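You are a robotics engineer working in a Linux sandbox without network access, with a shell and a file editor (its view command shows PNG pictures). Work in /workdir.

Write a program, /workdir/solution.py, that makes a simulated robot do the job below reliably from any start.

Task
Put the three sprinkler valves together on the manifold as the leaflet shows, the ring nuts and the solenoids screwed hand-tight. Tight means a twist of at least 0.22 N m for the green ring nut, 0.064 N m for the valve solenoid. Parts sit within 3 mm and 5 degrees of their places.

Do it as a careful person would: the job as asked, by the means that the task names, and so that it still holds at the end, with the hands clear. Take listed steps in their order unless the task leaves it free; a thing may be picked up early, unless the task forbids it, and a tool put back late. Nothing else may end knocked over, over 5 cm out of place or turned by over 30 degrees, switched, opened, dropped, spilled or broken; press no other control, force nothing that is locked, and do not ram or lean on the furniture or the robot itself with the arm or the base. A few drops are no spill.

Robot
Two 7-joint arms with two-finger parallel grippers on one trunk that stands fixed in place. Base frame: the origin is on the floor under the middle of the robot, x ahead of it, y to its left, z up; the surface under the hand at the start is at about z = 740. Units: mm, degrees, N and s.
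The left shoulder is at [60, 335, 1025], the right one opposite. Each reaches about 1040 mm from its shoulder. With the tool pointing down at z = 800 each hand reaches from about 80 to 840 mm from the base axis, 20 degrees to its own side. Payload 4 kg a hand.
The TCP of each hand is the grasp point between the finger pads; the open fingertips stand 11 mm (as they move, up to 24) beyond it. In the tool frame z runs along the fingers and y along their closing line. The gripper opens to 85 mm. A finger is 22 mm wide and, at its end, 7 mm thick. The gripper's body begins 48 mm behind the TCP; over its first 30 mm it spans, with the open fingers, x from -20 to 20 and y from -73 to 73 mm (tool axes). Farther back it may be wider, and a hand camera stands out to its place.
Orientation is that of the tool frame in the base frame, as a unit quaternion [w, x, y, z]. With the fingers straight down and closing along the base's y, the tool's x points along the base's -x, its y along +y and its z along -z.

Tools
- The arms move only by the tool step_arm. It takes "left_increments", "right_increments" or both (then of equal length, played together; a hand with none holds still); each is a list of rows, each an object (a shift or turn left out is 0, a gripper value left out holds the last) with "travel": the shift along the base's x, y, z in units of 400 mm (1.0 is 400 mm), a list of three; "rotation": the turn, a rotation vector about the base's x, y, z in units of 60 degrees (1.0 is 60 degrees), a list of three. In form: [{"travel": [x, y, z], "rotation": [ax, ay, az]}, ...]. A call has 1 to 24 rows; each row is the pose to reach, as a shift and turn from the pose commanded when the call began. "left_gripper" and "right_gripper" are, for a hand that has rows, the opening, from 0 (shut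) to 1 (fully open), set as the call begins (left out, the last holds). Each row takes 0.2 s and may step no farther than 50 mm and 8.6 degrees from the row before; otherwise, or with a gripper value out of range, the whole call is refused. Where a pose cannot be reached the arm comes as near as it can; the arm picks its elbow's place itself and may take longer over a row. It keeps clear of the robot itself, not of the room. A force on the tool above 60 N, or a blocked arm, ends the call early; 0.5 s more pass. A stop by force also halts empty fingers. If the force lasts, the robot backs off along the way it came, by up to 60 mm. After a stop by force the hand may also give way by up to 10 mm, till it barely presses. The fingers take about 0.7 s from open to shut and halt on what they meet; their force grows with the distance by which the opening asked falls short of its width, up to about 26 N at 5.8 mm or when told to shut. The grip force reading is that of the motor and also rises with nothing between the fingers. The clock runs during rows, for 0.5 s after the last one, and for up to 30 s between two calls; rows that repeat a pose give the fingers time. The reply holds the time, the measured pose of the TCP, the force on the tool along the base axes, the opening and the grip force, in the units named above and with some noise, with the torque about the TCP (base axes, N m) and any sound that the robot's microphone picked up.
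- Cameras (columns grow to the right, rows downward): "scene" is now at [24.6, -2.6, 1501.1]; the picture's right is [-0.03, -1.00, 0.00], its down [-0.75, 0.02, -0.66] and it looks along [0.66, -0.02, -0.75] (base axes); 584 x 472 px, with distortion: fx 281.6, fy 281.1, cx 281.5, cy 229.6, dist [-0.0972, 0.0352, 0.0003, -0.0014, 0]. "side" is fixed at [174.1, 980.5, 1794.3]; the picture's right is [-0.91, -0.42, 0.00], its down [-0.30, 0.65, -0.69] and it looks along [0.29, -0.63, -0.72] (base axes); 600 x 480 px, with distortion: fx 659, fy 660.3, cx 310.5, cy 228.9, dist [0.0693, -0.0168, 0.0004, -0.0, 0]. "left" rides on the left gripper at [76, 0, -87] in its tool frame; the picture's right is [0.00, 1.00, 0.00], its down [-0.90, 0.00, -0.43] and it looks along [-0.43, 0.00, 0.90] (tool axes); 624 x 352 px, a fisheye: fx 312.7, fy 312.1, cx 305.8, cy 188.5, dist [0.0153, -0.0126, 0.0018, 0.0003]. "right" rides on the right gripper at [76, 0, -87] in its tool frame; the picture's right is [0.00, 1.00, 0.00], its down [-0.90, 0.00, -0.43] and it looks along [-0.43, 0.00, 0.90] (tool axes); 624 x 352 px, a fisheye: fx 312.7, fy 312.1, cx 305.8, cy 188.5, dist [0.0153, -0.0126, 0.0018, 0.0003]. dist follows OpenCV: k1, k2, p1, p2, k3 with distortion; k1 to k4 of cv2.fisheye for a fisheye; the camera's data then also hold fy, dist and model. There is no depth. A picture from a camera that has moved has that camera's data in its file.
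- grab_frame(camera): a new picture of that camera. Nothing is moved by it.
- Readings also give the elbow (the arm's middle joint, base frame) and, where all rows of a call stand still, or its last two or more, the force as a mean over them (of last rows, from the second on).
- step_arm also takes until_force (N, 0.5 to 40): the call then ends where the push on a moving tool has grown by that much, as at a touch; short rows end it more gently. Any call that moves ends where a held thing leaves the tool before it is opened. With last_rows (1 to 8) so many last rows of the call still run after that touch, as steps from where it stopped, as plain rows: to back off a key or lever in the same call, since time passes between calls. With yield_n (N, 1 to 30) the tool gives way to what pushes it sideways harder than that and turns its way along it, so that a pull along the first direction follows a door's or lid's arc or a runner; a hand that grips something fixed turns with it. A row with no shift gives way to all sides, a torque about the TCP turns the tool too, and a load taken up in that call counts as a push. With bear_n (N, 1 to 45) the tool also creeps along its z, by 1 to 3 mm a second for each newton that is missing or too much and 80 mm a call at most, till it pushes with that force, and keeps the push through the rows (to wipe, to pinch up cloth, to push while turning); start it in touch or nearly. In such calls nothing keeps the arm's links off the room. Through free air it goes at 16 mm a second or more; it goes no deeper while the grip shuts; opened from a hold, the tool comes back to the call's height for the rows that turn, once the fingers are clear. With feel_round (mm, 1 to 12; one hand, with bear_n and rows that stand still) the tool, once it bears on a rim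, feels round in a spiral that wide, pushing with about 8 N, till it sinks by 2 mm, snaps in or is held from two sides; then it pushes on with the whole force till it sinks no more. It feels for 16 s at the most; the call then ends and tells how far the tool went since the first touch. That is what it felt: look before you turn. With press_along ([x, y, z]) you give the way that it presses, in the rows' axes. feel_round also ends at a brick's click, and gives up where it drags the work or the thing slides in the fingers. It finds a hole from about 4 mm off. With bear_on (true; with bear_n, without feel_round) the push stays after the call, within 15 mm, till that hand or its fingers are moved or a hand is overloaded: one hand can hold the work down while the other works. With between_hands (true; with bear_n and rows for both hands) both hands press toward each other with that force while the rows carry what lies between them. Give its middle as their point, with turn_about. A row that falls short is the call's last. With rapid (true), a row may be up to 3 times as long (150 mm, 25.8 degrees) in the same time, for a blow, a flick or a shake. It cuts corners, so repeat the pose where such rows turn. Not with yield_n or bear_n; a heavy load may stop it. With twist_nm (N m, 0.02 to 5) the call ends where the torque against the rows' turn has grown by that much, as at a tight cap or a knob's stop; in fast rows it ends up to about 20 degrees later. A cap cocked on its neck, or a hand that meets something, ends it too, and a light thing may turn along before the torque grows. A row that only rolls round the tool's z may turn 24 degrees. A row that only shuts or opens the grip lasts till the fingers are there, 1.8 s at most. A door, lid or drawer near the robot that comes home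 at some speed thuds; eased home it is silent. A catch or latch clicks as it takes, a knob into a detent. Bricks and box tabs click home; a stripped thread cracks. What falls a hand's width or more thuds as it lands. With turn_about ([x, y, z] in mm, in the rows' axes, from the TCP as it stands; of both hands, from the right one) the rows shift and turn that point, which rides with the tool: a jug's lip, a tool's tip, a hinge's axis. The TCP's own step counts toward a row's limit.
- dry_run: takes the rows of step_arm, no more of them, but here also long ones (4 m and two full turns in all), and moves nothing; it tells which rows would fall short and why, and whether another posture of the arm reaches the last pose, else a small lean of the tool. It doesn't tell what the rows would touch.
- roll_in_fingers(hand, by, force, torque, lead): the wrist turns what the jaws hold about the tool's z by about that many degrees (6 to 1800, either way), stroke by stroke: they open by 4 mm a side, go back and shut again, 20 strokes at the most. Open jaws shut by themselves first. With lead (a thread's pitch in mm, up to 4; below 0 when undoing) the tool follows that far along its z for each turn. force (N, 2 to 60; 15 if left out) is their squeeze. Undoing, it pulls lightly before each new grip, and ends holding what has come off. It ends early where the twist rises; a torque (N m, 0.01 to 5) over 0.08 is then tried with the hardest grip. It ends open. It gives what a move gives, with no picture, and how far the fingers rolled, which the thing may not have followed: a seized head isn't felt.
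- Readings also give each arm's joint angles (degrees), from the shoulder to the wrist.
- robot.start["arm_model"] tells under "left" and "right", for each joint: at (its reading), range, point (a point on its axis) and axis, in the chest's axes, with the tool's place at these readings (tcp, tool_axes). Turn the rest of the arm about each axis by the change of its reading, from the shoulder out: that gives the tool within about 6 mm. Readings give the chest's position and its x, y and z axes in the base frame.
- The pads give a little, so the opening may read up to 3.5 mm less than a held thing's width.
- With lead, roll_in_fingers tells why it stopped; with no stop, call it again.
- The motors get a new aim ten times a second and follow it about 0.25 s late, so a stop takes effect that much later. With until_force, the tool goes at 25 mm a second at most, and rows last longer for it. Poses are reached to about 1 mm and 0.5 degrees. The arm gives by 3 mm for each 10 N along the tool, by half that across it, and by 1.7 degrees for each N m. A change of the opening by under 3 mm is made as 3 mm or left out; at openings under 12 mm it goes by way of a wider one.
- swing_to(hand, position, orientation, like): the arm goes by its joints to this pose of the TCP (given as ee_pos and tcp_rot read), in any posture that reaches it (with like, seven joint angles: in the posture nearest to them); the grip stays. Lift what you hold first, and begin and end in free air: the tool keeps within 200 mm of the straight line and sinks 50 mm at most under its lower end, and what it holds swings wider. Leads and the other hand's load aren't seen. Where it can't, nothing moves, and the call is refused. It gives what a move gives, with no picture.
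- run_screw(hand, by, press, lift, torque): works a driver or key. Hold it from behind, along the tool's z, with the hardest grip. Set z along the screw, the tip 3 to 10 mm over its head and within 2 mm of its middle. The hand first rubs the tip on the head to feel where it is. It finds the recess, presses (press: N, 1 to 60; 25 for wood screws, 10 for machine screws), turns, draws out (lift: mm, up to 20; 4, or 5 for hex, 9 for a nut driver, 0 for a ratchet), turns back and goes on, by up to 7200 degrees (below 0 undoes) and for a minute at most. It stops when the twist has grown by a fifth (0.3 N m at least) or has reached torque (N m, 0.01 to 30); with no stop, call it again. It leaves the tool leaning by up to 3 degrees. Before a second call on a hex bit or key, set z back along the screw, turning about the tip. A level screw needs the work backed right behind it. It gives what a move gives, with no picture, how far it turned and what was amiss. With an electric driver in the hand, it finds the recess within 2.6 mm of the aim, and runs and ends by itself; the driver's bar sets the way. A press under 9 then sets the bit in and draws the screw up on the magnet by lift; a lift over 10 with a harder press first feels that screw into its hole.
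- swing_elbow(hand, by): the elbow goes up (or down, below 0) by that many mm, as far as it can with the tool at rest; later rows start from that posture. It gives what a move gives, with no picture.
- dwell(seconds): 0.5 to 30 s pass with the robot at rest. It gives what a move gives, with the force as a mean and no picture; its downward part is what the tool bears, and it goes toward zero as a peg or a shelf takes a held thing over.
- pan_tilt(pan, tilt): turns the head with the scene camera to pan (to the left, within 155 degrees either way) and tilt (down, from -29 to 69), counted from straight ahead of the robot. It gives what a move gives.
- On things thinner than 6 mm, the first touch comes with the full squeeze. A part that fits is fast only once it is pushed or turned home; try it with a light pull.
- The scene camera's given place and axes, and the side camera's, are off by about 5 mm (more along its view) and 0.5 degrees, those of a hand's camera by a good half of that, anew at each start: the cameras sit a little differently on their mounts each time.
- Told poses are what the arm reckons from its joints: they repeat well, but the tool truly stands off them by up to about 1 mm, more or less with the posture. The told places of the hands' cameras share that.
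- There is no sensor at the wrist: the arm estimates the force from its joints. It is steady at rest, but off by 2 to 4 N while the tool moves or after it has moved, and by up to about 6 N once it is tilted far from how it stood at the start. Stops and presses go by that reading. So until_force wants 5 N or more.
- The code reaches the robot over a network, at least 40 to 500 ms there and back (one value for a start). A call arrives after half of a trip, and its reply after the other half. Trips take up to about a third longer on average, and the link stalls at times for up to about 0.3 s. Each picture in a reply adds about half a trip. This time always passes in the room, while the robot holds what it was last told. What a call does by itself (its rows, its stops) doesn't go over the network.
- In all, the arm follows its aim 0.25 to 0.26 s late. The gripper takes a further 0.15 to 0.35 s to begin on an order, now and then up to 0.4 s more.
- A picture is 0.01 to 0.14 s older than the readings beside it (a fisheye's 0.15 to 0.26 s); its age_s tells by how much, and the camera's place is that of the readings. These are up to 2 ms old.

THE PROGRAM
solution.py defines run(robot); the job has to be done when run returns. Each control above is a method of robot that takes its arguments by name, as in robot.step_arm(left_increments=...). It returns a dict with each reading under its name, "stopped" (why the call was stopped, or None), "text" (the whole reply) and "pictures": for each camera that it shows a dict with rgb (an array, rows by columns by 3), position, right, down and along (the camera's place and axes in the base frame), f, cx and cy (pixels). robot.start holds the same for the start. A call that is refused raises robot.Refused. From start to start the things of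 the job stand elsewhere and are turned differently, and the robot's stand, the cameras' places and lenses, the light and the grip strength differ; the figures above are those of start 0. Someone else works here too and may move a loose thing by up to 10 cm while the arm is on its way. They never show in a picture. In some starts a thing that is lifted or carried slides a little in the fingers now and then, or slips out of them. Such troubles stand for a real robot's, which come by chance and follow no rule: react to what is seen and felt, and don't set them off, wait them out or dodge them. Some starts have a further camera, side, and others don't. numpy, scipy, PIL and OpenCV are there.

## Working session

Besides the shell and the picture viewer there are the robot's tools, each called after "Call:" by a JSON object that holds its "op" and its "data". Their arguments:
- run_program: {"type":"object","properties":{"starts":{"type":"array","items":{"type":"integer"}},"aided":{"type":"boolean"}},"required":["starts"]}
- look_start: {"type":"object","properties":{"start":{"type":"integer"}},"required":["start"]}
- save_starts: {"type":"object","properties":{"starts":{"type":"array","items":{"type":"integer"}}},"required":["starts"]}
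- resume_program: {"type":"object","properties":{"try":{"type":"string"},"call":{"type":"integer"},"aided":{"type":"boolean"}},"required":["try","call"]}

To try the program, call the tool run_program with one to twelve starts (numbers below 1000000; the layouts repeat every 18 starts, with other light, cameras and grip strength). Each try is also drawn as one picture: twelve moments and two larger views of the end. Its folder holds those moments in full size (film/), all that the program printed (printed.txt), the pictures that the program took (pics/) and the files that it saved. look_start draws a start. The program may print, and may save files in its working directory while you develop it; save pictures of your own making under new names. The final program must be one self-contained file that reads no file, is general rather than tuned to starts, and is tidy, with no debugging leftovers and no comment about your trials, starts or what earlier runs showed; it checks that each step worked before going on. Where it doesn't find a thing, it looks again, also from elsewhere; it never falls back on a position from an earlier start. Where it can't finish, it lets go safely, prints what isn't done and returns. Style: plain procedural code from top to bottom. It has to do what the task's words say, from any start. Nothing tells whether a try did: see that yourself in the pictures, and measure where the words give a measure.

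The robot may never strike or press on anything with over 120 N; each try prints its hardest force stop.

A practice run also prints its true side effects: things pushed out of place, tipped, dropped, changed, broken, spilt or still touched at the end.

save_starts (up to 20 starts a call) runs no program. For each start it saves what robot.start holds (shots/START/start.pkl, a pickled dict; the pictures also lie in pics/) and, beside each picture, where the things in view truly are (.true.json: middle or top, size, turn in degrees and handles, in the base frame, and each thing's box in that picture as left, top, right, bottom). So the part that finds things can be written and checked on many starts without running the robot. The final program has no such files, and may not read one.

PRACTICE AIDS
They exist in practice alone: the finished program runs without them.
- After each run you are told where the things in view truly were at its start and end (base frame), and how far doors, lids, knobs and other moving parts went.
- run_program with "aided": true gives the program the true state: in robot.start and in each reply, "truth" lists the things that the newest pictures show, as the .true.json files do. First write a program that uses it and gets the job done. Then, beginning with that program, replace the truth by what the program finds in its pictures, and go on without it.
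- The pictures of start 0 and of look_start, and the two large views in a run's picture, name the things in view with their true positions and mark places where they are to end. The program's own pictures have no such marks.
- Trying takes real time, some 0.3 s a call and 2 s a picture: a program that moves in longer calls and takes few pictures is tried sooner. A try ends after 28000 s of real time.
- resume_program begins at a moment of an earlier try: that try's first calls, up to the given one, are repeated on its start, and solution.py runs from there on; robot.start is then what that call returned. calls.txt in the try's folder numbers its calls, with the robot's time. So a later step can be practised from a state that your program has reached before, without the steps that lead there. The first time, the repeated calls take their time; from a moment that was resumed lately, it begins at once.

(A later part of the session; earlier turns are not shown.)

Call:
{"op": "run_program", "data": {"starts": [54,55,56,57,58,59,60,61,63,64,65,66], "aided": true}}

```text
start 54: the program ran to its end; ended at 224 s after 331 calls; force stops 0; side effects: none; picture: runs/020_start54/film.png
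truly, at the start (base frame, mm): sprinkler manifold middle [551.0, 62.0, 773.0], turned 92.0 degrees; valve diaphragm middle [514.0, 290.0, 753.0], turned -30.0 degrees; valve spring middle [590.0, 322.0, 749.0], turned -148.0 degrees; valve bonnet middle [345.0, -60.0, 756.0], turned -176.0 degrees; valve diaphragm middle [781.0, 388.0, 753.0], turned 146.0 degrees; valve spring middle [430.0, 165.0, 749.0], turned 166.0 degrees; valve bonnet middle [403.0, -154.0, 756.0], turned -100.0 degrees; valve diaphragm middle [678.0, 109.0, 753.0], turned -14.0 degrees; valve spring middle [656.0, 330.0, 749.0], turned 119.0 degrees; valve bonnet middle [587.0, -146.0, 756.0], turned 110.0 degrees; green ring nut middle [500.0, -233.0, 749.0], turned 78.0 degrees; valve solenoid middle [461.0, -151.0, 754.0], turned -124.0 degrees; green ring nut middle [413.0, -340.0, 749.0], turned 122.0 degrees; valve solenoid middle [404.0, 223.0, 754.0], turned -44.0 degrees; green ring nut middle [636.0, -281.0, 749.0], turned -90.0 degrees; valve solenoid middle [330.0, 359.0, 754.0], turned -30.0 degrees
truly, at the end (base frame, mm): sprinkler manifold middle [551.0, 62.0, 773.0], turned 92.0 degrees; valve diaphragm middle [514.0, 290.0, 753.0], turned -30.0 degrees; valve spring middle [590.0, 322.0, 749.0], turned -148.0 degrees; valve bonnet middle [345.0, -60.0, 756.0], turned -176.0 degrees; valve diaphragm middle [781.0, 388.0, 753.0], turned 146.0 degrees; valve spring middle [430.0, 165.0, 749.0], turned 166.0 degrees; valve bonnet middle [403.0, -154.0, 756.0], turned -100.0 degrees; valve diaphragm middle [678.0, 109.0, 753.0], turned -14.0 degrees; valve spring middle [656.0, 330.0, 749.0], turned 119.0 degrees; valve bonnet middle [587.0, -146.0, 756.0], turned 110.0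 degrees; green ring nut middle [500.0, -233.0, 749.0], turned 78.0 degrees; valve solenoid middle [461.0, -151.0, 754.0], turned -124.0 degrees; green ring nut middle [413.0, -340.0, 749.0], turned 122.0 degrees; valve solenoid middle [404.0, 223.0, 754.0], turned -44.0 degrees; green ring nut middle [636.0, -281.0, 749.0], turned -90.0 degrees; valve solenoid middle [330.0, 359.0, 754.0], turned -30.0 degrees
Mishap: no clear way for the left hand
Mishap: no clear way for the left hand
Mishap: no clear way for the left hand
Mishap: no clear way for the left hand
Mishap: no clear way for the left hand
Mishap: no clear way for the left hand
Mishap: no clear way for the left hand
Mishap: no clear way for the left hand
Mishap: no clear way for the left hand
Mishap: no clear way for the left hand
Mishap: no clear way for the left hand
Mishap: no clear way for the left hand
Mishap: no clear way for the left hand
Mishap: no clear way for the left hand
Mishap: no clear way for the left hand
Mishap: no clear way for the left hand
Mishap: no clear way for the left hand
Mishap: no clear way for the left hand
Mishap: no clear way for the left hand
Mishap: no clear way for the left hand
Not done: taking the hands away
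Not done: the diaphragm of the FRONT valve
Not done: the spring of the FRONT valve
Not done: the bonnet of the FRONT valve
Not done: the nut of the FRONT valve
Not done: the solenoid of the FRONT valve
Not done: the diaphragm of the BACK valve
Not done: the diaphragm of the BEDS valve
Not done: the spring of the BACK valve
Not done: the spring of the BEDS valve
Not done: the bonnet of the BACK valve
Not done: the bonnet of the BEDS valve
Not done: the nut of the BACK valve
Not done: the nut of the BEDS valve
Not done: the solenoid of the BACK valve
Not done: the solenoid of the BEDS valve

start 55: the program ran to its end; ended at 224 s after 330 calls; force stops 0; side effects: none; picture: runs/020_start55/film.png
truly, at the start (base frame, mm): sprinkler manifold middle [480.0, 200.0, 773.0], turned -90.0 degrees; valve diaphragm middle [422.0, 447.0, 753.0], turned 149.0 degrees; valve spring middle [621.0, 433.0, 749.0], turned -94.0 degrees; valve bonnet middle [708.0, -20.0, 756.0], turned 65.0 degrees; valve diaphragm middle [633.0, 188.0, 753.0], turned -148.0 degrees; valve spring middle [615.0, 269.0, 749.0], turned -152.0 degrees; valve bonnet middle [328.0, -157.0, 756.0], turned -97.0 degrees; valve diaphragm middle [631.0, 337.0, 753.0], turned 20.0 degrees; valve spring middle [351.0, 585.0, 749.0], turned 122.0 degrees; valve bonnet middle [354.0, -59.0, 756.0], turned 142.0 degrees; green ring nut middle [468.0, -222.0, 749.0], turned -71.0 degrees; valve solenoid middle [329.0, 327.0, 754.0], turned -51.0 degrees; green ring nut middle [444.0, -76.0, 749.0], turned -171.0 degrees; valve solenoid middle [268.0, 276.0, 754.0], turned 148.0 degrees; green ring nut middle [546.0, -129.0, 749.0], turned -90.0 degrees; valve solenoid middle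 [347.0, 93.0, 754.0], turned 85.0 degrees
truly, at the end (base frame, mm): sprinkler manifold middle [480.0, 200.0, 773.0], turned -90.0 degrees; valve diaphragm middle [422.0, 447.0, 753.0], turned 149.0 degrees; valve spring middle [621.0, 433.0, 749.0], turned -94.0 degrees; valve bonnet middle [708.0, -20.0, 756.0], turned 65.0 degrees; valve diaphragm middle [633.0, 188.0, 753.0], turned -148.0 degrees; valve spring middle [615.0, 269.0, 749.0], turned -152.0 degrees; valve bonnet middle [328.0, -157.0, 756.0], turned -97.0 degrees; valve diaphragm middle [631.0, 337.0, 753.0], turned 20.0 degrees; valve spring middle [351.0, 585.0, 749.0], turned 122.0 degrees; valve bonnet middle [354.0, -59.0, 756.0], turned 142.0 degrees; green ring nut middle [468.0, -222.0, 749.0], turned -71.0 degrees; valve solenoid middle [329.0, 327.0, 754.0], turned -51.0 degrees; green ring nut middle [444.0, -76.0, 749.0], turned -171.0 degrees; valve solenoid middle [268.0, 276.0, 754.0], turned 148.0 degrees; green ring nut middle [546.0, -129.0, 749.0], turned -90.0 degrees; valve solenoid middle [347.0, 93.0, 754.0], turned 85.0 degrees
Mishap: no clear way for the left hand
Mishap: no clear way for the left hand
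Mishap: no clear way for the left hand
Mishap: no clear way for the left hand
Mishap: no clear way for the left hand
Mishap: no clear way for the left hand
Mishap: no clear way for the left hand
Mishap: no clear way for the left hand
Mishap: no clear way for the left hand
Mishap: no clear way for the left hand
Mishap: no clear way for the left hand
Mishap: no clear way for the left hand
Mishap: no clear way for the left hand
Mishap: no clear way for the left hand
Mishap: no clear way for the left hand
Mishap: no clear way for the left hand
Mishap: no clear way for the left hand
Mishap: no clear way for the left hand
Mishap: no clear way for the left hand
Mishap: no clear way for the left hand
Not done: taking the hands away
Not done: the diaphragm of the FRONT valve
Not done: the spring of the FRONT valve
Not done: the bonnet of the FRONT valve
Not done: the nut of the FRONT valve
Not done: the solenoid of the FRONT valve
Not done: the diaphragm of the BACK valve
Not done: the diaphragm of the BEDS valve
Not done: the spring of the BACK valve
Not done: the spring of the BEDS valve
Not done: the bonnet of the BACK valve
Not done: the bonnet of the BEDS valve
Not done: the nut of the BACK valve
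Not done: the nut of the BEDS valve
Not done: the solenoid of the BACK valve
Not done: the solenoid of the BEDS valve

start 56: the program ran to its end; ended at 240 s after 332 calls; force stops 0; side effects: none; picture: runs/020_start56/film.png
truly, at the start (base frame, mm): sprinkler manifold middle [510.0, 94.0, 773.0], turned 87.0 degrees; valve diaphragm middle [415.0, 415.0, 753.0], turned 96.0 degrees; valve spring middle [421.0, 532.0, 749.0], turned 119.0 degrees; valve bonnet middle [403.0, -203.0, 756.0], turned 70.0 degrees; valve diaphragm middle [332.0, 266.0, 753.0], turned 168.0 degrees; valve spring middle [482.0, 300.0, 749.0], turned 53.0 degrees; valve bonnet middle [375.0, -87.0, 756.0], turned 175.0 degrees; valve diaphragm middle [586.0, 436.0, 753.0], turned -168.0 degrees; valve spring middle [443.0, 315.0, 749.0], turned 84.0 degrees; valve bonnet middle [654.0, -77.0, 756.0], turned -61.0 degrees; green ring nut middle [410.0, -293.0, 749.0], turned 84.0 degrees; valve solenoid middle [400.0, 353.0, 754.0], turned -25.0 degrees; green ring nut middle [572.0, -199.0, 749.0], turned 87.0 degrees; valve solenoid middle [346.0, 173.0, 754.0], turned 61.0 degrees; green ring nut middle [698.0, -228.0, 749.0], turned -97.0 degrees; valve solenoid middle [649.0, 24.0, 754.0], turned -166.0 degrees
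truly, at the end (base frame, mm): sprinkler manifold middle [510.0, 94.0, 773.0], turned 87.0 degrees; valve diaphragm middle [415.0, 415.0, 753.0], turned 96.0 degrees; valve spring middle [421.0, 532.0, 749.0], turned 119.0 degrees; valve bonnet middle [403.0, -203.0, 756.0], turned 70.0 degrees; valve diaphragm middle [332.0, 266.0, 753.0], turned 168.0 degrees; valve spring middle [482.0, 300.0, 749.0], turned 53.0 degrees; valve bonnet middle [375.0, -87.0, 756.0], turned 175.0 degrees; valve diaphragm middle [586.0, 436.0, 753.0], turned -168.0 degrees; valve spring middle [443.0, 315.0, 749.0], turned 84.0 degrees; valve bonnet middle [654.0, -77.0, 756.0], turned -61.0 degrees; green ring nut middle [410.0, -293.0, 749.0], turned 84.0 degrees; valve solenoid middle [400.0, 353.0, 754.0], turned -25.0 degrees; green ring nut middle [572.0, -199.0, 749.0], turned 87.0 degrees; valve solenoid middle [346.0, 173.0, 754.0], turned 61.0 degrees; green ring nut middle [698.0, -228.0, 749.0], turned -97.0 degrees; valve solenoid middle [649.0, 24.0, 754.0], turned -166.0 degrees
Mishap: no clear way for the left hand
Mishap: no clear way for the left hand
Mishap: no clear way for the left hand
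Mishap: no clear way for the left hand
Mishap: no clear way for the left hand
Mishap: no clear way for the left hand
Mishap: no clear way for the left hand
Mishap: no clear way for the left hand
Mishap: no clear way for the left hand
Mishap: no clear way for the left hand
Mishap: no clear way for the left hand
Mishap: no clear way for the left hand
Mishap: no clear way for the left hand
Mishap: no clear way for the left hand
Mishap: no clear way for the left hand
Mishap: no clear way for the left hand
Mishap: no clear way for the left hand
Mishap: no clear way for the left hand
Mishap: no clear way for the left hand
Mishap: no clear way for the left hand
Not done: taking the hands away
Not done: the diaphragm of the FRONT valve
Not done: the spring of the FRONT valve
Not done: the bonnet of the FRONT valve
Not done: the nut of the FRONT valve
Not done: the solenoid of the FRONT valve
Not done: the diaphragm of the BACK valve
Not done: the diaphragm of the BEDS valve
Not done: the spring of the BACK valve
Not done: the spring of the BEDS valve
Not done: the bonnet of the BACK valve
Not done: the bonnet of the BEDS valve
Not done: the nut of the BACK valve
Not done: the nut of the BEDS valve
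Not done: the solenoid of the BACK valve
Not done: the solenoid of the BEDS valve

start 57: the program ran to its end; ended at 259 s after 331 calls; force stops 0; side effects: none; picture: runs/020_start57/film.png
truly, at the start (base frame, mm): sprinkler manifold middle [465.0, 151.0, 773.0], turned -98.0 degrees; valve diaphragm middle [544.0, 523.0, 753.0], turned -91.0 degrees; valve spring middle [599.0, 224.0, 749.0], turned 53.0 degrees; valve bonnet middle [322.0, -214.0, 756.0], turned 89.0 degrees; valve diaphragm middle [370.0, 473.0, 753.0], turned -98.0 degrees; valve spring middle [355.0, 395.0, 749.0], turned 178.0 degrees; valve bonnet middle [323.0, -325.0, 756.0], turned 84.0 degrees; valve diaphragm middle [576.0, 388.0, 753.0], turned -55.0 degrees; valve spring middle [511.0, 430.0, 749.0], turned 14.0 degrees; valve bonnet middle [520.0, -132.0, 756.0], turned -95.0 degrees; green ring nut middle [428.0, -139.0, 749.0], turned -58.0 degrees; valve solenoid middle [218.0, 304.0, 754.0], turned 34.0 degrees; green ring nut middle [302.0, -127.0, 749.0], turned -57.0 degrees; valve solenoid middle [205.0, -131.0, 754.0], turned 176.0 degrees; green ring nut middle [559.0, -247.0, 749.0], turned 146.0 degrees; valve solenoid middle [315.0, 333.0, 754.0], turned -6.0 degrees
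truly, at the end (base frame, mm): sprinkler manifold middle [465.0, 151.0, 773.0], turned -98.0 degrees; valve diaphragm middle [544.0, 523.0, 753.0], turned -91.0 degrees; valve spring middle [599.0, 224.0, 749.0], turned 53.0 degrees; valve bonnet middle [322.0, -214.0, 756.0], turned 89.0 degrees; valve diaphragm middle [370.0, 473.0, 753.0], turned -98.0 degrees; valve spring middle [355.0, 395.0, 749.0], turned 178.0 degrees; valve bonnet middle [323.0, -325.0, 756.0], turned 84.0 degrees; valve diaphragm middle [576.0, 388.0, 753.0], turned -55.0 degrees; valve spring middle [511.0, 430.0, 749.0], turned 14.0 degrees; valve bonnet middle [520.0, -132.0, 756.0], turned -95.0 degrees; green ring nut middle [428.0, -139.0, 749.0], turned -58.0 degrees; valve solenoid middle [218.0, 304.0, 754.0], turned 34.0 degrees; green ring nut middle [302.0, -127.0, 749.0], turned -57.0 degrees; valve solenoid middle [205.0, -131.0, 754.0], turned 176.0 degrees; green ring nut middle [559.0, -247.0, 749.0], turned 146.0 degrees; valve solenoid middle [315.0, 333.0, 754.0], turned -6.0 degrees
Mishap: no clear way for the left hand
Mishap: no clear way for the left hand
Mishap: no clear way for the left hand
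Mishap: no clear way for the left hand
Mishap: no clear way for the left hand
Mishap: no clear way for the left hand
Mishap: no clear way for the left hand
Mishap: no clear way for the left hand
Mishap: no clear way for the left hand
Mishap: no clear way for the left hand
Mishap: no clear way for the left hand
Mishap: no clear way for the left hand
Mishap: no clear way for the left hand
Mishap: no clear way for the left hand
Mishap: no clear way for the left hand
Mishap: no clear way for the left hand
Mishap: no clear way for the left hand
Mishap: no clear way for the left hand
Mishap: no clear way for the left hand
Mishap: no clear way for the left hand
Not done: taking the hands away
Not done: the diaphragm of the FRONT valve
Not done: the spring of the FRONT valve
Not done: the bonnet of the FRONT valve
Not done: the nut of the FRONT valve
Not done: the solenoid of the FRONT valve
Not done: the diaphragm of the BACK valve
Not done: the diaphragm of the BEDS valve
Not done: the spring of the BACK valve
Not done: the spring of the BEDS valve
Not done: the bonnet of the BACK valve
Not done: the bonnet of the BEDS valve
Not done: the nut of the BACK valve
Not done: the nut of the BEDS valve
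Not done: the solenoid of the BACK valve
Not done: the solenoid of the BEDS valve

start 58: the program ran to its end; ended at 216 s after 330 calls; force stops 0; side effects: none; picture: runs/020_start58/film.png
truly, at the start (base frame, mm): sprinkler manifold middle [530.0, 150.0, 773.0], turned -90.0 degrees; valve diaphragm middle [411.0, 351.0, 753.0], turned -89.0 degrees; valve spring middle [678.0, 221.0, 749.0], turned 70.0 degrees; valve bonnet middle [460.0, -55.0, 756.0], turned 112.0 degrees; valve diaphragm middle [600.0, 394.0, 753.0], turned 80.0 degrees; valve spring middle [328.0, 302.0, 749.0], turned 48.0 degrees; valve bonnet middle [342.0, -4.0, 756.0], turned 137.0 degrees; valve diaphragm middle [748.0, 500.0, 753.0], turned -134.0 degrees; valve spring middle [658.0, 325.0, 749.0], turned 4.0 degrees; valve bonnet middle [645.0, -42.0, 756.0], turned -176.0 degrees; green ring nut middle [337.0, -228.0, 749.0], turned -113.0 degrees; valve solenoid middle [409.0, 503.0, 754.0], turned 171.0 degrees; green ring nut middle [463.0, -251.0, 749.0], turned 140.0 degrees; valve solenoid middle [425.0, 83.0, 754.0], turned -12.0 degrees; green ring nut middle [567.0, -136.0, 749.0], turned -138.0 degrees; valve solenoid middle [474.0, -147.0, 754.0], turned -43.0 degrees
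truly, at the end (base frame, mm): sprinkler manifold middle [530.0, 150.0, 773.0], turned -90.0 degrees; valve diaphragm middle [411.0, 351.0, 753.0], turned -89.0 degrees; valve spring middle [678.0, 221.0, 749.0], turned 70.0 degrees; valve bonnet middle [460.0, -55.0, 756.0], turned 112.0 degrees; valve diaphragm middle [600.0, 394.0, 753.0], turned 80.0 degrees; valve spring middle [328.0, 302.0, 749.0], turned 48.0 degrees; valve bonnet middle [342.0, -4.0, 756.0], turned 137.0 degrees; valve diaphragm middle [748.0, 500.0, 753.0], turned -134.0 degrees; valve spring middle [658.0, 325.0, 749.0], turned 4.0 degrees; valve bonnet middle [645.0, -42.0, 756.0], turned -176.0 degrees; green ring nut middle [337.0, -228.0, 749.0], turned -113.0 degrees; valve solenoid middle [409.0, 503.0, 754.0], turned 171.0 degrees; green ring nut middle [463.0, -251.0, 749.0], turned 140.0 degrees; valve solenoid middle [425.0, 83.0, 754.0], turned -12.0 degrees; green ring nut middle [567.0, -136.0, 749.0], turned -138.0 degrees; valve solenoid middle [474.0, -147.0, 754.0], turned -43.0 degrees
Mishap: no clear way for the left hand
Mishap: no clear way for the left hand
Mishap: no clear way for the left hand
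Mishap: no clear way for the left hand
Mishap: no clear way for the left hand
Mishap: no clear way for the left hand
Mishap: no clear way for the left hand
Mishap: no clear way for the left hand
Mishap: no clear way for the left hand
Mishap: no clear way for the left hand
Mishap: no clear way for the left hand
Mishap: no clear way for the left hand
Mishap: no clear way for the left hand
Mishap: no clear way for the left hand
Mishap: no clear way for the left hand
Mishap: no clear way for the left hand
Mishap: no clear way for the left hand
Mishap: no clear way for the left hand
Mishap: no clear way for the left hand
Mishap: no clear way for the left hand
Not done: taking the hands away
Not done: the diaphragm of the FRONT valve
Not done: the spring of the FRONT valve
Not done: the bonnet of the FRONT valve
Not done: the nut of the FRONT valve
Not done: the solenoid of the FRONT valve
Not done: the diaphragm of the BACK valve
Not done: the diaphragm of the BEDS valve
Not done: the spring of the BACK valve
Not done: the spring of the BEDS valve
Not done: the bonnet of the BACK valve
Not done: the bonnet of the BEDS valve
Not done: the nut of the BACK valve
Not done: the nut of the BEDS valve
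Not done: the solenoid of the BACK valve
Not done: the solenoid of the BEDS valve

start 59: the program ran to its end; ended at 250 s after 353 calls; force stops 0; side effects: none; picture: runs/020_start59/film.png
truly, at the start (base frame, mm): sprinkler manifold middle [430.0, 250.0, 773.0], turned -90.0 degrees; valve diaphragm middle [306.0, 433.0, 753.0], turned 106.0 degrees; valve spring middle [218.0, 419.0, 749.0], turned -4.0 degrees; valve bonnet middle [373.0, 47.0, 756.0], turned -5.0 degrees; valve diaphragm middle [501.0, 461.0, 753.0], turned -31.0 degrees; valve spring middle [549.0, 297.0, 749.0], turned -81.0 degrees; valve bonnet middle [592.0, 226.0, 756.0], turned 46.0 degrees; valve diaphragm middle [522.0, 571.0, 753.0], turned 38.0 degrees; valve spring middle [422.0, 434.0, 749.0], turned 85.0 degrees; valve bonnet middle [577.0, 88.0, 756.0], turned -120.0 degrees; green ring nut middle [531.0, -8.0, 749.0], turned -31.0 degrees; valve solenoid middle [362.0, 588.0, 754.0], turned 39.0 degrees; green ring nut middle [303.0, -54.0, 749.0], turned -55.0 degrees; valve solenoid middle [243.0, 177.0, 754.0], turned -50.0 degrees; green ring nut middle [421.0, -92.0, 749.0], turned -120.0 degrees; valve solenoid middle [215.0, 42.0, 754.0], turned 141.0 degrees
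truly, at the end (base frame, mm): sprinkler manifold middle [430.0, 250.0, 773.0], turned -90.0 degrees; valve diaphragm middle [306.0, 433.0, 753.0], turned 106.0 degrees; valve spring middle [218.0, 419.0, 749.0], turned -4.0 degrees; valve bonnet middle [373.0, 47.0, 756.0], turned -5.0 degrees; valve diaphragm middle [501.0, 461.0, 753.0], turned -31.0 degrees; valve spring middle [549.0, 297.0, 749.0], turned -81.0 degrees; valve bonnet middle [592.0, 226.0, 756.0], turned 46.0 degrees; valve diaphragm middle [522.0, 571.0, 753.0], turned 38.0 degrees; valve spring middle [422.0, 434.0, 749.0], turned 85.0 degrees; valve bonnet middle [577.0, 88.0, 756.0], turned -120.0 degrees; green ring nut middle [531.0, -8.0, 749.0], turned -31.0 degrees; valve solenoid middle [362.0, 588.0, 754.0], turned 39.0 degrees; green ring nut middle [303.0, -54.0, 749.0], turned -55.0 degrees; valve solenoid middle [243.0, 177.0, 754.0], turned -50.0 degrees; green ring nut middle [421.0, -92.0, 749.0], turned -120.0 degrees; valve solenoid middle [215.0, 42.0, 754.0], turned 141.0 degrees
Mishap: no clear way for the left hand
Mishap: no clear way for the left hand
Mishap: no clear way for the left hand
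Mishap: no clear way for the left hand
Mishap: no clear way for the left hand
Mishap: no clear way for the left hand
Mishap: no clear way for the left hand
Mishap: no clear way for the left hand
Mishap: no clear way for the left hand
Mishap: no clear way for the left hand
Mishap: no clear way for the left hand
Mishap: no clear way for the left hand
Mishap: no clear way for the left hand
Mishap: no clear way for the left hand
Mishap: no clear way for the left hand
Mishap: no clear way for the left hand
Mishap: no clear way for the left hand
Mishap: no clear way for the left hand
Mishap: no clear way for the left hand
Mishap: no clear way for the left hand
Mishap: no clear way for the left hand
Not done: taking the hands away
Not done: the diaphragm of the FRONT valve
Not done: the spring of the FRONT valve
Not done: the bonnet of the FRONT valve
Not done: the nut of the FRONT valve
Not done: the solenoid of the FRONT valve
Not done: the diaphragm of the BACK valve
Not done: the diaphragm of the BEDS valve
Not done: the spring of the BACK valve
Not done: the spring of the BEDS valve
Not done: the bonnet of the BACK valve
Not done: the bonnet of the BEDS valve
Not done: the nut of the BACK valve
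Not done: the nut of the BEDS valve
Not done: the solenoid of the BACK valve
Not done: the solenoid of the BEDS valve

start 60: the program ran to its end; ended at 298 s after 254 calls; force stops 0; side effects: none; picture: runs/020_start60/film.png
truly, at the start (base frame, mm): sprinkler manifold middle [607.0, 245.0, 773.0], turned 77.0 degrees; valve diaphragm middle [633.0, 593.0, 753.0], turned 66.0 degrees; valve spring middle [460.0, 600.0, 749.0], turned 164.0 degrees; valve bonnet middle [552.0, 4.0, 756.0], turned 92.0 degrees; valve diaphragm middle [457.0, 461.0, 753.0], turned -170.0 degrees; valve spring middle [724.0, 503.0, 749.0], turned -124.0 degrees; valve bonnet middle [646.0, 3.0, 756.0], turned -59.0 degrees; valve diaphragm middle [550.0, 487.0, 753.0], turned -98.0 degrees; valve spring middle [697.0, 461.0, 749.0], turned 39.0 degrees; valve bonnet middle [391.0, 77.0, 756.0], turned -54.0 degrees; green ring nut middle [472.0, -12.0, 749.0], turned -63.0 degrees; valve solenoid middle [380.0, 416.0, 754.0], turned 14.0 degrees; green ring nut middle [516.0, -179.0, 749.0], turned -22.0 degrees; valve solenoid middle [404.0, 580.0, 754.0], turned -46.0 degrees; green ring nut middle [620.0, -89.0, 749.0], turned 77.0 degrees; valve solenoid middle [351.0, 290.0, 754.0], turned 178.0 degrees
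truly, at the end (base frame, mm): sprinkler manifold middle [607.0, 245.0, 773.0], turned 77.0 degrees; valve diaphragm middle [633.0, 593.0, 753.0], turned 66.0 degrees; valve spring middle [460.0, 600.0, 749.0], turned 164.0 degrees; valve bonnet middle [552.0, 4.0, 756.0], turned 92.0 degrees; valve diaphragm middle [457.0, 461.0, 753.0], turned -170.0 degrees; valve spring middle [724.0, 503.0, 749.0], turned -124.0 degrees; valve bonnet middle [646.0, 3.0, 756.0], turned -59.0 degrees; valve diaphragm middle [550.0, 487.0, 753.0], turned -98.0 degrees; valve spring middle [697.0, 461.0, 749.0], turned 39.0 degrees; valve bonnet middle [391.0, 77.0, 756.0], turned -54.0 degrees; green ring nut middle [472.0, -12.0, 749.0], turned -63.0 degrees; valve solenoid middle [380.0, 416.0, 754.0], turned 14.0 degrees; green ring nut middle [516.0, -179.0, 749.0], turned -22.0 degrees; valve solenoid middle [404.0, 580.0, 754.0], turned -46.0 degrees; green ring nut middle [620.0, -89.0, 749.0], turned 77.0 degrees; valve solenoid middle [351.0, 290.0, 754.0], turned 178.0 degrees
Mishap: no clear way for the left hand
Mishap: no clear way for the left hand
Mishap: no clear way for the left hand
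Mishap: no clear way for the left hand
Mishap: no clear way for the left hand
Mishap: no clear way for the left hand
Mishap: no clear way for the left hand
Mishap: no clear way for the left hand
Mishap: no clear way for the left hand
Mishap: no clear way for the left hand
Not done: the diaphragm of the FRONT valve
Not done: the spring of the FRONT valve
Not done: the bonnet of the FRONT valve
Not done: the nut of the FRONT valve
Not done: the solenoid of the FRONT valve
Not done: the diaphragm of the BACK valve
Not done: the diaphragm of the BEDS valve
Not done: the spring of the BACK valve
Not done: the spring of the BEDS valve
Not done: the bonnet of the BACK valve
Not done: the bonnet of the BEDS valve
Not done: the nut of the BACK valve
Not done: the nut of the BEDS valve
Not done: the solenoid of the BACK valve
Not done: the solenoid of the BEDS valve

start 61: the program ran to its end; ended at 283 s after 331 calls; force stops 0; side effects: none; picture: runs/020_start61/film.png
truly, at the start (base frame, mm): sprinkler manifold middle [414.0, 148.0, 773.0], turned -93.0 degrees; valve diaphragm middle [446.0, 471.0, 753.0], turned 151.0 degrees; valve spring middle [589.0, 363.0, 749.0], turned 105.0 degrees; valve bonnet middle [501.0, -60.0, 756.0], turned 30.0 degrees; valve diaphragm middle [300.0, 369.0, 753.0], turned 107.0 degrees; valve spring middle [366.0, 451.0, 749.0], turned 50.0 degrees; valve bonnet middle [443.0, -262.0, 756.0], turned 164.0 degrees; valve diaphragm middle [231.0, 309.0, 753.0], turned 143.0 degrees; valve spring middle [726.0, 436.0, 749.0], turned 40.0 degrees; valve bonnet middle [475.0, 345.0, 756.0], turned -2.0 degrees; green ring nut middle [273.0, -228.0, 749.0], turned 82.0 degrees; valve solenoid middle [551.0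, 150.0, 754.0], turned 93.0 degrees; green ring nut middle [439.0, -162.0, 749.0], turned 11.0 degrees; valve solenoid middle [207.0, -153.0, 754.0], turned 133.0 degrees; green ring nut middle [607.0, -104.0, 749.0], turned 66.0 degrees; valve solenoid middle [268.0, 29.0, 754.0], turned 22.0 degrees
truly, at the end (base frame, mm): sprinkler manifold middle [414.0, 148.0, 773.0], turned -93.0 degrees; valve diaphragm middle [446.0, 471.0, 753.0], turned 151.0 degrees; valve spring middle [589.0, 363.0, 749.0], turned 105.0 degrees; valve bonnet middle [501.0, -60.0, 756.0], turned 30.0 degrees; valve diaphragm middle [300.0, 369.0, 753.0], turned 107.0 degrees; valve spring middle [366.0, 451.0, 749.0], turned 50.0 degrees; valve bonnet middle [443.0, -262.0, 756.0], turned 164.0 degrees; valve diaphragm middle [231.0, 309.0, 753.0], turned 143.0 degrees; valve spring middle [726.0, 436.0, 749.0], turned 40.0 degrees; valve bonnet middle [475.0, 345.0, 756.0], turned -2.0 degrees; green ring nut middle [273.0, -228.0, 749.0], turned 82.0 degrees; valve solenoid middle [551.0, 150.0, 754.0], turned 93.0 degrees; green ring nut middle [439.0, -162.0, 749.0], turned 11.0 degrees; valve solenoid middle [207.0, -153.0, 754.0], turned 133.0 degrees; green ring nut middle [607.0, -104.0, 749.0], turned 66.0 degrees; valve solenoid middle [268.0, 29.0, 754.0], turned 22.0 degrees
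Mishap: no clear way for the left hand
Mishap: no clear way for the left hand
Mishap: no clear way for the left hand
Mishap: no clear way for the left hand
Mishap: no clear way for the left hand
Mishap: no clear way for the left hand
Mishap: no clear way for the left hand
Mishap: no clear way for the left hand
Mishap: no clear way for the left hand
Mishap: no clear way for the left hand
Mishap: no clear way for the left hand
Mishap: no clear way for the left hand
Mishap: no clear way for the left hand
Mishap: no clear way for the left hand
Mishap: no clear way for the left hand
Mishap: no clear way for the left hand
Mishap: no clear way for the left hand
Mishap: no clear way for the left hand
Mishap: no clear way for the left hand
Mishap: no clear way for the left hand
Not done: taking the hands away
Not done: the diaphragm of the FRONT valve
Not done: the spring of the FRONT valve
Not done: the bonnet of the FRONT valve
Not done: the nut of the FRONT valve
Not done: the solenoid of the FRONT valve
Not done: the diaphragm of the BACK valve
Not done: the diaphragm of the BEDS valve
Not done: the spring of the BACK valve
Not done: the spring of the BEDS valve
Not done: the bonnet of the BACK valve
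Not done: the bonnet of the BEDS valve
Not done: the nut of the BACK valve
Not done: the nut of the BEDS valve
Not done: the solenoid of the BACK valve
Not done: the solenoid of the BEDS valve

start 63: the program ran to its end; ended at 52 s after 159 calls; force stops 0; side effects: none; picture: runs/020_start63/film.png
truly, at the start (base frame, mm): sprinkler manifold middle [571.0, 20.0, 773.0], turned -89.0 degrees; valve diaphragm middle [509.0, 361.0, 753.0], turned 31.0 degrees; valve spring middle [643.0, 294.0, 749.0], turned -17.0 degrees; valve bonnet middle [314.0, -101.0, 756.0], turned -112.0 degrees; valve diaphragm middle [438.0, -10.0, 753.0], turned 32.0 degrees; valve spring middle [429.0, 111.0, 749.0], turned 172.0 degrees; valve bonnet middle [295.0, -384.0, 756.0], turned -122.0 degrees; valve diaphragm middle [608.0, 367.0, 753.0], turned 56.0 degrees; valve spring middle [532.0, 225.0, 749.0], turned -32.0 degrees; valve bonnet middle [633.0, -192.0, 756.0], turned 110.0 degrees; green ring nut middle [390.0, -311.0, 749.0], turned -159.0 degrees; valve solenoid middle [280.0, 265.0, 754.0], turned 45.0 degrees; green ring nut middle [477.0, -326.0, 749.0], turned 172.0 degrees; valve solenoid middle [266.0, 167.0, 754.0], turned 16.0 degrees; green ring nut middle [415.0, -122.0, 749.0], turned -54.0 degrees; valve solenoid middle [354.0, -236.0, 754.0], turned -159.0 degrees
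truly, at the end (base frame, mm): sprinkler manifold middle [571.0, 20.0, 773.0], turned -89.0 degrees; valve diaphragm middle [509.0, 361.0, 753.0], turned 31.0 degrees; valve spring middle [643.0, 294.0, 749.0], turned -17.0 degrees; valve bonnet middle [314.0, -101.0, 756.0], turned -112.0 degrees; valve diaphragm middle [438.0, -10.0, 753.0], turned 32.0 degrees; valve spring middle [429.0, 111.0, 749.0], turned 172.0 degrees; valve bonnet middle [295.0, -384.0, 756.0], turned -122.0 degrees; valve diaphragm middle [608.0, 367.0, 753.0], turned 56.0 degrees; valve spring middle [532.0, 225.0, 749.0], turned -32.0 degrees; valve bonnet middle [633.0, -192.0, 756.0], turned 110.0 degrees; green ring nut middle [390.0, -311.0, 749.0], turned -159.0 degrees; valve solenoid middle [280.0, 265.0, 754.0], turned 45.0 degrees; green ring nut middle [477.0, -326.0, 749.0], turned 172.0 degrees; valve solenoid middle [266.0, 167.0, 754.0], turned 16.0 degrees; green ring nut middle [415.0, -122.0, 749.0], turned -54.0 degrees; valve solenoid middle [354.0, -236.0, 754.0], turned -159.0 degrees
Mishap: no clear way for the right hand
Mishap: no clear way for the left hand
Mishap: no clear way for the left hand
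Mishap: no clear way for the left hand
Mishap: no clear way for the left hand
Mishap: no clear way for the left hand
Mishap: no clear way for the left hand
Mishap: no clear way for the left hand
Mishap: no clear way for the left hand
Mishap: no clear way for the left hand
Mishap: no clear way for the left hand
Mishap: no clear way for the left hand
Mishap: no clear way for the left hand
Mishap: no clear way for the left hand
Mishap: no clear way for the left hand
Mishap: no clear way for the left hand
Mishap: no clear way for the left hand
Mishap: no clear way for the left hand
Mishap: no clear way for the left hand
Mishap: no clear way for the left hand
Not done: taking the hands away
Not done: the diaphragm of the FRONT valve
Not done: the spring of the FRONT valve
Not done: the bonnet of the FRONT valve
Not done: the nut of the FRONT valve
Not done: the solenoid of the FRONT valve
Not done: the diaphragm of the BACK valve
Not done: the diaphragm of the BEDS valve
Not done: the spring of the BACK valve
Not done: the spring of the BEDS valve
Not done: the bonnet of the BACK valve
Not done: the bonnet of the BEDS valve
Not done: the nut of the BACK valve
Not done: the nut of the BEDS valve
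Not done: the solenoid of the BACK valve
Not done: the solenoid of the BEDS valve

start 64: the program ran to its end; ended at 316 s after 332 calls; force stops 0; side effects: none; picture: runs/020_start64/film.png
truly, at the start (base frame, mm): sprinkler manifold middle [499.0, 110.0, 773.0], turned -92.0 degrees; valve diaphragm middle [300.0, 178.0, 753.0], turned 156.0 degrees; valve spring middle [501.0, 479.0, 749.0], turned 47.0 degrees; valve bonnet middle [370.0, -81.0, 756.0], turned 92.0 degrees; valve diaphragm middle [345.0, 366.0, 753.0], turned 79.0 degrees; valve spring middle [552.0, 363.0, 749.0], turned 133.0 degrees; valve bonnet middle [581.0, -270.0, 756.0], turned 39.0 degrees; valve diaphragm middle [581.0, 459.0, 753.0], turned 120.0 degrees; valve spring middle [628.0, 215.0, 749.0], turned -112.0 degrees; valve bonnet middle [576.0, -130.0, 756.0], turned 33.0 degrees; green ring nut middle [366.0, -299.0, 749.0], turned 36.0 degrees; valve solenoid middle [315.0, 295.0, 754.0], turned -102.0 degrees; green ring nut middle [443.0, -165.0, 749.0], turned -116.0 degrees; valve solenoid middle [607.0, 318.0, 754.0], turned 109.0 degrees; green ring nut middle [763.0, -143.0, 749.0], turned -158.0 degrees; valve solenoid middle [300.0, 11.0, 754.0], turned 122.0 degrees
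truly, at the end (base frame, mm): sprinkler manifold middle [499.0, 110.0, 773.0], turned -92.0 degrees; valve diaphragm middle [300.0, 178.0, 753.0], turned 156.0 degrees; valve spring middle [501.0, 479.0, 749.0], turned 47.0 degrees; valve bonnet middle [370.0, -81.0, 756.0], turned 92.0 degrees; valve diaphragm middle [345.0, 366.0, 753.0], turned 79.0 degrees; valve spring middle [552.0, 363.0, 749.0], turned 133.0 degrees; valve bonnet middle [581.0, -270.0, 756.0], turned 39.0 degrees; valve diaphragm middle [581.0, 459.0, 753.0], turned 120.0 degrees; valve spring middle [628.0, 215.0, 749.0], turned -112.0 degrees; valve bonnet middle [576.0, -130.0, 756.0], turned 33.0 degrees; green ring nut middle [366.0, -299.0, 749.0], turned 36.0 degrees; valve solenoid middle [315.0, 295.0, 754.0], turned -102.0 degrees; green ring nut middle [443.0, -165.0, 749.0], turned -116.0 degrees; valve solenoid middle [607.0, 318.0, 754.0], turned 109.0 degrees; green ring nut middle [763.0, -143.0, 749.0], turned -158.0 degrees; valve solenoid middle [300.0, 11.0, 754.0], turned 122.0 degrees
Mishap: no clear way for the left hand
Mishap: no clear way for the left hand
Mishap: no clear way for the left hand
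Mishap: no clear way for the left hand
Mishap: no clear way for the left hand
Mishap: no clear way for the left hand
Mishap: no clear way for the left hand
Mishap: no clear way for the left hand
Mishap: no clear way for the left hand
Mishap: no clear way for the left hand
Mishap: no clear way for the left hand
Mishap: no clear way for the left hand
Mishap: no clear way for the left hand
Mishap: no clear way for the left hand
Mishap: no clear way for the left hand
Mishap: no clear way for the left hand
Mishap: no clear way for the left hand
Mishap: no clear way for the left hand
Mishap: no clear way for the left hand
Mishap: no clear way for the left hand
Not done: taking the hands away
Not done: the diaphragm of the FRONT valve
Not done: the spring of the FRONT valve
Not done: the bonnet of the FRONT valve
Not done: the nut of the FRONT valve
Not done: the solenoid of the FRONT valve
Not done: the diaphragm of the BACK valve
Not done: the diaphragm of the BEDS valve
Not done: the spring of the BACK valve
Not done: the spring of the BEDS valve
Not done: the bonnet of the BACK valve
Not done: the bonnet of the BEDS valve
Not done: the nut of the BACK valve
Not done: the nut of the BEDS valve
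Not done: the solenoid of the BACK valve
Not done: the solenoid of the BEDS valve

start 65: the program ran to its end; ended at 28 s after 140 calls; force stops 0; side effects: none; picture: runs/020_start65/film.png
truly, at the start (base frame, mm): sprinkler manifold middle [635.0, 76.0, 773.0], turned -90.0 degrees; valve diaphragm middle [516.0, 374.0, 753.0], turned -128.0 degrees; valve spring middle [522.0, 144.0, 749.0], turned 71.0 degrees; valve bonnet middle [497.0, -121.0, 756.0], turned 64.0 degrees; valve diaphragm middle [871.0, 364.0, 753.0], turned -5.0 degrees; valve spring middle [641.0, 284.0, 749.0], turned -156.0 degrees; valve bonnet middle [579.0, -161.0, 756.0], turned -50.0 degrees; valve diaphragm middle [596.0, 487.0, 753.0], turned 79.0 degrees; valve spring middle [763.0, 174.0, 749.0], turned 82.0 degrees; valve bonnet middle [760.0, -153.0, 756.0], turned 158.0 degrees; green ring nut middle [454.0, -211.0, 749.0], turned 19.0 degrees; valve solenoid middle [455.0, 368.0, 754.0], turned 12.0 degrees; green ring nut middle [495.0, -346.0, 749.0], turned 15.0 degrees; valve solenoid middle [550.0, 292.0, 754.0], turned 180.0 degrees; green ring nut middle [593.0, -270.0, 749.0], turned 72.0 degrees; valve solenoid middle [762.0, -43.0, 754.0], turned -92.0 degrees
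truly, at the end (base frame, mm): sprinkler manifold middle [635.0, 76.0, 773.0], turned -90.0 degrees; valve diaphragm middle [516.0, 374.0, 753.0], turned -128.0 degrees; valve spring middle [522.0, 144.0, 749.0], turned 71.0 degrees; valve bonnet middle [497.0, -121.0, 756.0], turned 64.0 degrees; valve diaphragm middle [871.0, 364.0, 753.0], turned -5.0 degrees; valve spring middle [641.0, 284.0, 749.0], turned -156.0 degrees; valve bonnet middle [579.0, -161.0, 756.0], turned -50.0 degrees; valve diaphragm middle [596.0, 487.0, 753.0], turned 79.0 degrees; valve spring middle [763.0, 174.0, 749.0], turned 82.0 degrees; valve bonnet middle [760.0, -153.0, 756.0], turned 158.0 degrees; green ring nut middle [454.0, -211.0, 749.0], turned 19.0 degrees; valve solenoid middle [455.0, 368.0, 754.0], turned 12.0 degrees; green ring nut middle [495.0, -346.0, 749.0], turned 15.0 degrees; valve solenoid middle [550.0, 292.0, 754.0], turned 180.0 degrees; green ring nut middle [593.0, -270.0, 749.0], turned 72.0 degrees; valve solenoid middle [762.0, -43.0, 754.0], turned -92.0 degrees
Mishap: no clear way for the right hand
Mishap: no clear way for the left hand
Mishap: no clear way for the left hand
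Mishap: no clear way for the left hand
Mishap: no clear way for the left hand
Mishap: no clear way for the left hand
Mishap: no clear way for the left hand
Mishap: no clear way for the left hand
Mishap: no clear way for the left hand
Mishap: no clear way for the left hand
Mishap: no clear way for the left hand
Mishap: no clear way for the left hand
Mishap: no clear way for the left hand
Mishap: no clear way for the left hand
Mishap: no clear way for the left hand
Mishap: no clear way for the left hand
Mishap: no clear way for the left hand
Mishap: no clear way for the left hand
Mishap: no clear way for the left hand
Mishap: no clear way for the left hand
Not done: taking the hands away
Not done: the diaphragm of the FRONT valve
Not done: the spring of the FRONT valve
Not done: the bonnet of the FRONT valve
Not done: the nut of the FRONT valve
Not done: the solenoid of the FRONT valve
Not done: the diaphragm of the BACK valve
Not done: the diaphragm of the BEDS valve
Not done: the spring of the BACK valve
Not done: the spring of the BEDS valve
Not done: the bonnet of the BACK valve
Not done: the bonnet of the BEDS valve
Not done: the nut of the BACK valve
Not done: the nut of the BEDS valve
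Not done: the solenoid of the BACK valve
Not done: the solenoid of the BEDS valve

start 66: the program ran to its end; ended at 259 s after 330 calls; force stops 0; side effects: none; picture: runs/020_start66/film.png
truly, at the start (base frame, mm): sprinkler manifold middle [580.0, 200.0, 773.0], turned -90.0 degrees; valve diaphragm middle [859.0, 417.0, 753.0], turned 136.0 degrees; valve spring middle [585.0, 434.0, 749.0], turned -111.0 degrees; valve bonnet middle [672.0, -23.0, 756.0], turned -80.0 degrees; valve diaphragm middle [550.0, 608.0, 753.0], turned 9.0 degrees; valve spring middle [446.0, 487.0, 749.0], turned 178.0 degrees; valve bonnet middle [454.0, -155.0, 756.0], turned 114.0 degrees; valve diaphragm middle [739.0, 82.0, 753.0], turned -8.0 degrees; valve spring middle [687.0, 131.0, 749.0], turned -97.0 degrees; valve bonnet middle [662.0, -150.0, 756.0], turned -108.0 degrees; green ring nut middle [563.0, -151.0, 749.0], turned -86.0 degrees; valve solenoid middle [690.0, 346.0, 754.0], turned -75.0 degrees; green ring nut middle [548.0, -49.0, 749.0], turned -172.0 degrees; valve solenoid middle [453.0, -2.0, 754.0], turned -130.0 degrees; green ring nut middle [348.0, -81.0, 749.0], turned -166.0 degrees; valve solenoid middle [365.0, 20.0, 754.0], turned -60.0 degrees
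truly, at the end (base frame, mm): sprinkler manifold middle [580.0, 200.0, 773.0], turned -90.0 degrees; valve diaphragm middle [859.0, 417.0, 753.0], turned 136.0 degrees; valve spring middle [585.0, 434.0, 749.0], turned -111.0 degrees; valve bonnet middle [672.0, -23.0, 756.0], turned -80.0 degrees; valve diaphragm middle [550.0, 608.0, 753.0], turned 9.0 degrees; valve spring middle [446.0, 487.0, 749.0], turned 178.0 degrees; valve bonnet middle [454.0, -155.0, 756.0], turned 114.0 degrees; valve diaphragm middle [739.0, 82.0, 753.0], turned -8.0 degrees; valve spring middle [687.0, 131.0, 749.0], turned -97.0 degrees; valve bonnet middle [662.0, -150.0, 756.0], turned -108.0 degrees; green ring nut middle [563.0, -151.0, 749.0], turned -86.0 degrees; valve solenoid middle [690.0, 346.0, 754.0], turned -75.0 degrees; green ring nut middle [548.0, -49.0, 749.0], turned -172.0 degrees; valve solenoid middle [453.0, -2.0, 754.0], turned -130.0 degrees; green ring nut middle [348.0, -81.0, 749.0], turned -166.0 degrees; valve solenoid middle [365.0, 20.0, 754.0], turned -60.0 degrees
Mishap: no clear way for the left hand
Mishap: no clear way for the left hand
Mishap: no clear way for the left hand
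Mishap: no clear way for the left hand
Mishap: no clear way for the left hand
Mishap: no clear way for the left hand
Mishap: no clear way for the left hand
Mishap: no clear way for the left hand
Mishap: no clear way for the left hand
Mishap: no clear way for the left hand
Mishap: no clear way for the left hand
Mishap: no clear way for the left hand
Mishap: no clear way for the left hand
Mishap: no clear way for the left hand
Mishap: no clear way for the left hand
Mishap: no clear way for the left hand
Mishap: no clear way for the left hand
Mishap: no clear way for the left hand
Mishap: no clear way for the left hand
Mishap: no clear way for the left hand
Not done: taking the hands away
Not done: the diaphragm of the FRONT valve
Not done: the spring of the FRONT valve
Not done: the bonnet of the FRONT valve
Not done: the nut of the FRONT valve
Not done: the solenoid of the FRONT valve
Not done: the diaphragm of the BACK valve
Not done: the diaphragm of the BEDS valve
Not done: the spring of the BACK valve
Not done: the spring of the BEDS valve
Not done: the bonnet of the BACK valve
Not done: the bonnet of the BEDS valve
Not done: the nut of the BACK valve
Not done: the nut of the BEDS valve
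Not done: the solenoid of the BACK valve
Not done: the solenoid of the BEDS valve
```

```bash
cd /workdir; for s in 54 65 60; do echo == $s; grep -v "  part" runs/020_start$s/log.txt | grep -v "^[0-9]* step" | cut -c1-330 | awk '/DRY/{n++; if(n>3) next} {print}' | head -24 | tail -14; done
```

```text
== 54
46 VIEW 7 left
51 VIEW 8 left
56 VIEW 9 left
56 DRY (row 14: joint 6, 7 at its end (1 is at the shoulder); short by 1.0 mm and 51.0 degrees; another posture of the arm reaches the last pose) 15 [  3.3  25.3 -44.8 106.4  20.9  56.6 110.5] [351.4  92.8 888.  197.4   0. ] (416.33, 0.00, 45.71, 237.16, 1416.76)
56 DRY (row 15: joint 6, 7 at its end (1 is at the shoulder); short by 1.0 mm and 51.0 degrees; another posture of the arm reaches the last pose) 16 [  3.3  25.3 -44.8 106.4  20.9  56.6 110.5] [351.4  92.8 888.  197.4   0. ] (416.33, 0.00, 45.71, 237.16, 1416.76)
56 DRY (row 14: joint 6, 7 at its end (1 is at the shoulder); short by 2.0 mm and 51.0 degrees; another posture of the arm reaches the last pose) 16 [  3.3  25.3 -44.8 106.4  20.9  56.6 110.5] [351.4  92.8 888.  197.4   0. ] (416.33, 0.00, 45.71, 237.16, 1416.76)
56 TROUBLE no clear way for the left hand
56 ===== build diaphragm 0
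64 VIEW 10 left
69 VIEW 11 left
73 VIEW 12 left
73 TROUBLE no clear way for the left hand
73 ===== build diaphragm 0
81 VIEW 13 left
== 65
0 TROUBLE no clear way for the left hand
0 ===== survey
0 TROUBLE no clear way for the left hand
0 ===== survey
0 TROUBLE no clear way for the left hand
0 ===== survey
0 TROUBLE no clear way for the left hand
0 ===== survey
0 TROUBLE no clear way for the left hand
0 ===== survey
0 TROUBLE no clear way for the left hand
0 ===== survey
0 TROUBLE no clear way for the left hand
0 ===== withdraw
== 60
54 VIEW 7 left
60 VIEW 8 left
66 VIEW 9 left
66 DRY (row 14: joint 6, 7 at its end (1 is at the shoulder); short by 1.0 mm and 42.0 degrees; another posture of the arm reaches the last pose) 15 [-17.   15.2 -25.6 115.    8.2  51.4 122.9] [384.6 286.8 888.  229.1   0. ] (370.72, 0.00, 42.36, 237.49, 1429.54)
66 DRY (row 15: joint 6, 7 at its end (1 is at the shoulder); short by 1.0 mm and 42.0 degrees; another posture of the arm reaches the last pose) 16 [-17.   15.2 -25.6 115.    8.2  51.4 122.9] [384.6 286.8 888.  229.1   0. ] (370.72, 0.00, 42.36, 237.49, 1429.54)
66 DRY (row 14: joint 6, 7 at its end (1 is at the shoulder); short by 1.0 mm and 43.0 degrees; another posture of the arm reaches the last pose) 16 [-17.   15.2 -25.6 115.    8.2  51.4 122.9] [384.6 286.8 888.  229.1   0. ] (370.72, 0.00, 42.36, 237.49, 1429.54)
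66 TROUBLE no clear way for the left hand
66 ===== build diaphragm 0
79 VIEW 10 left
85 VIEW 11 left
91 VIEW 12 left
91 TROUBLE no clear way for the left hand
91 ===== build diaphragm 0
104 VIEW 13 left
```

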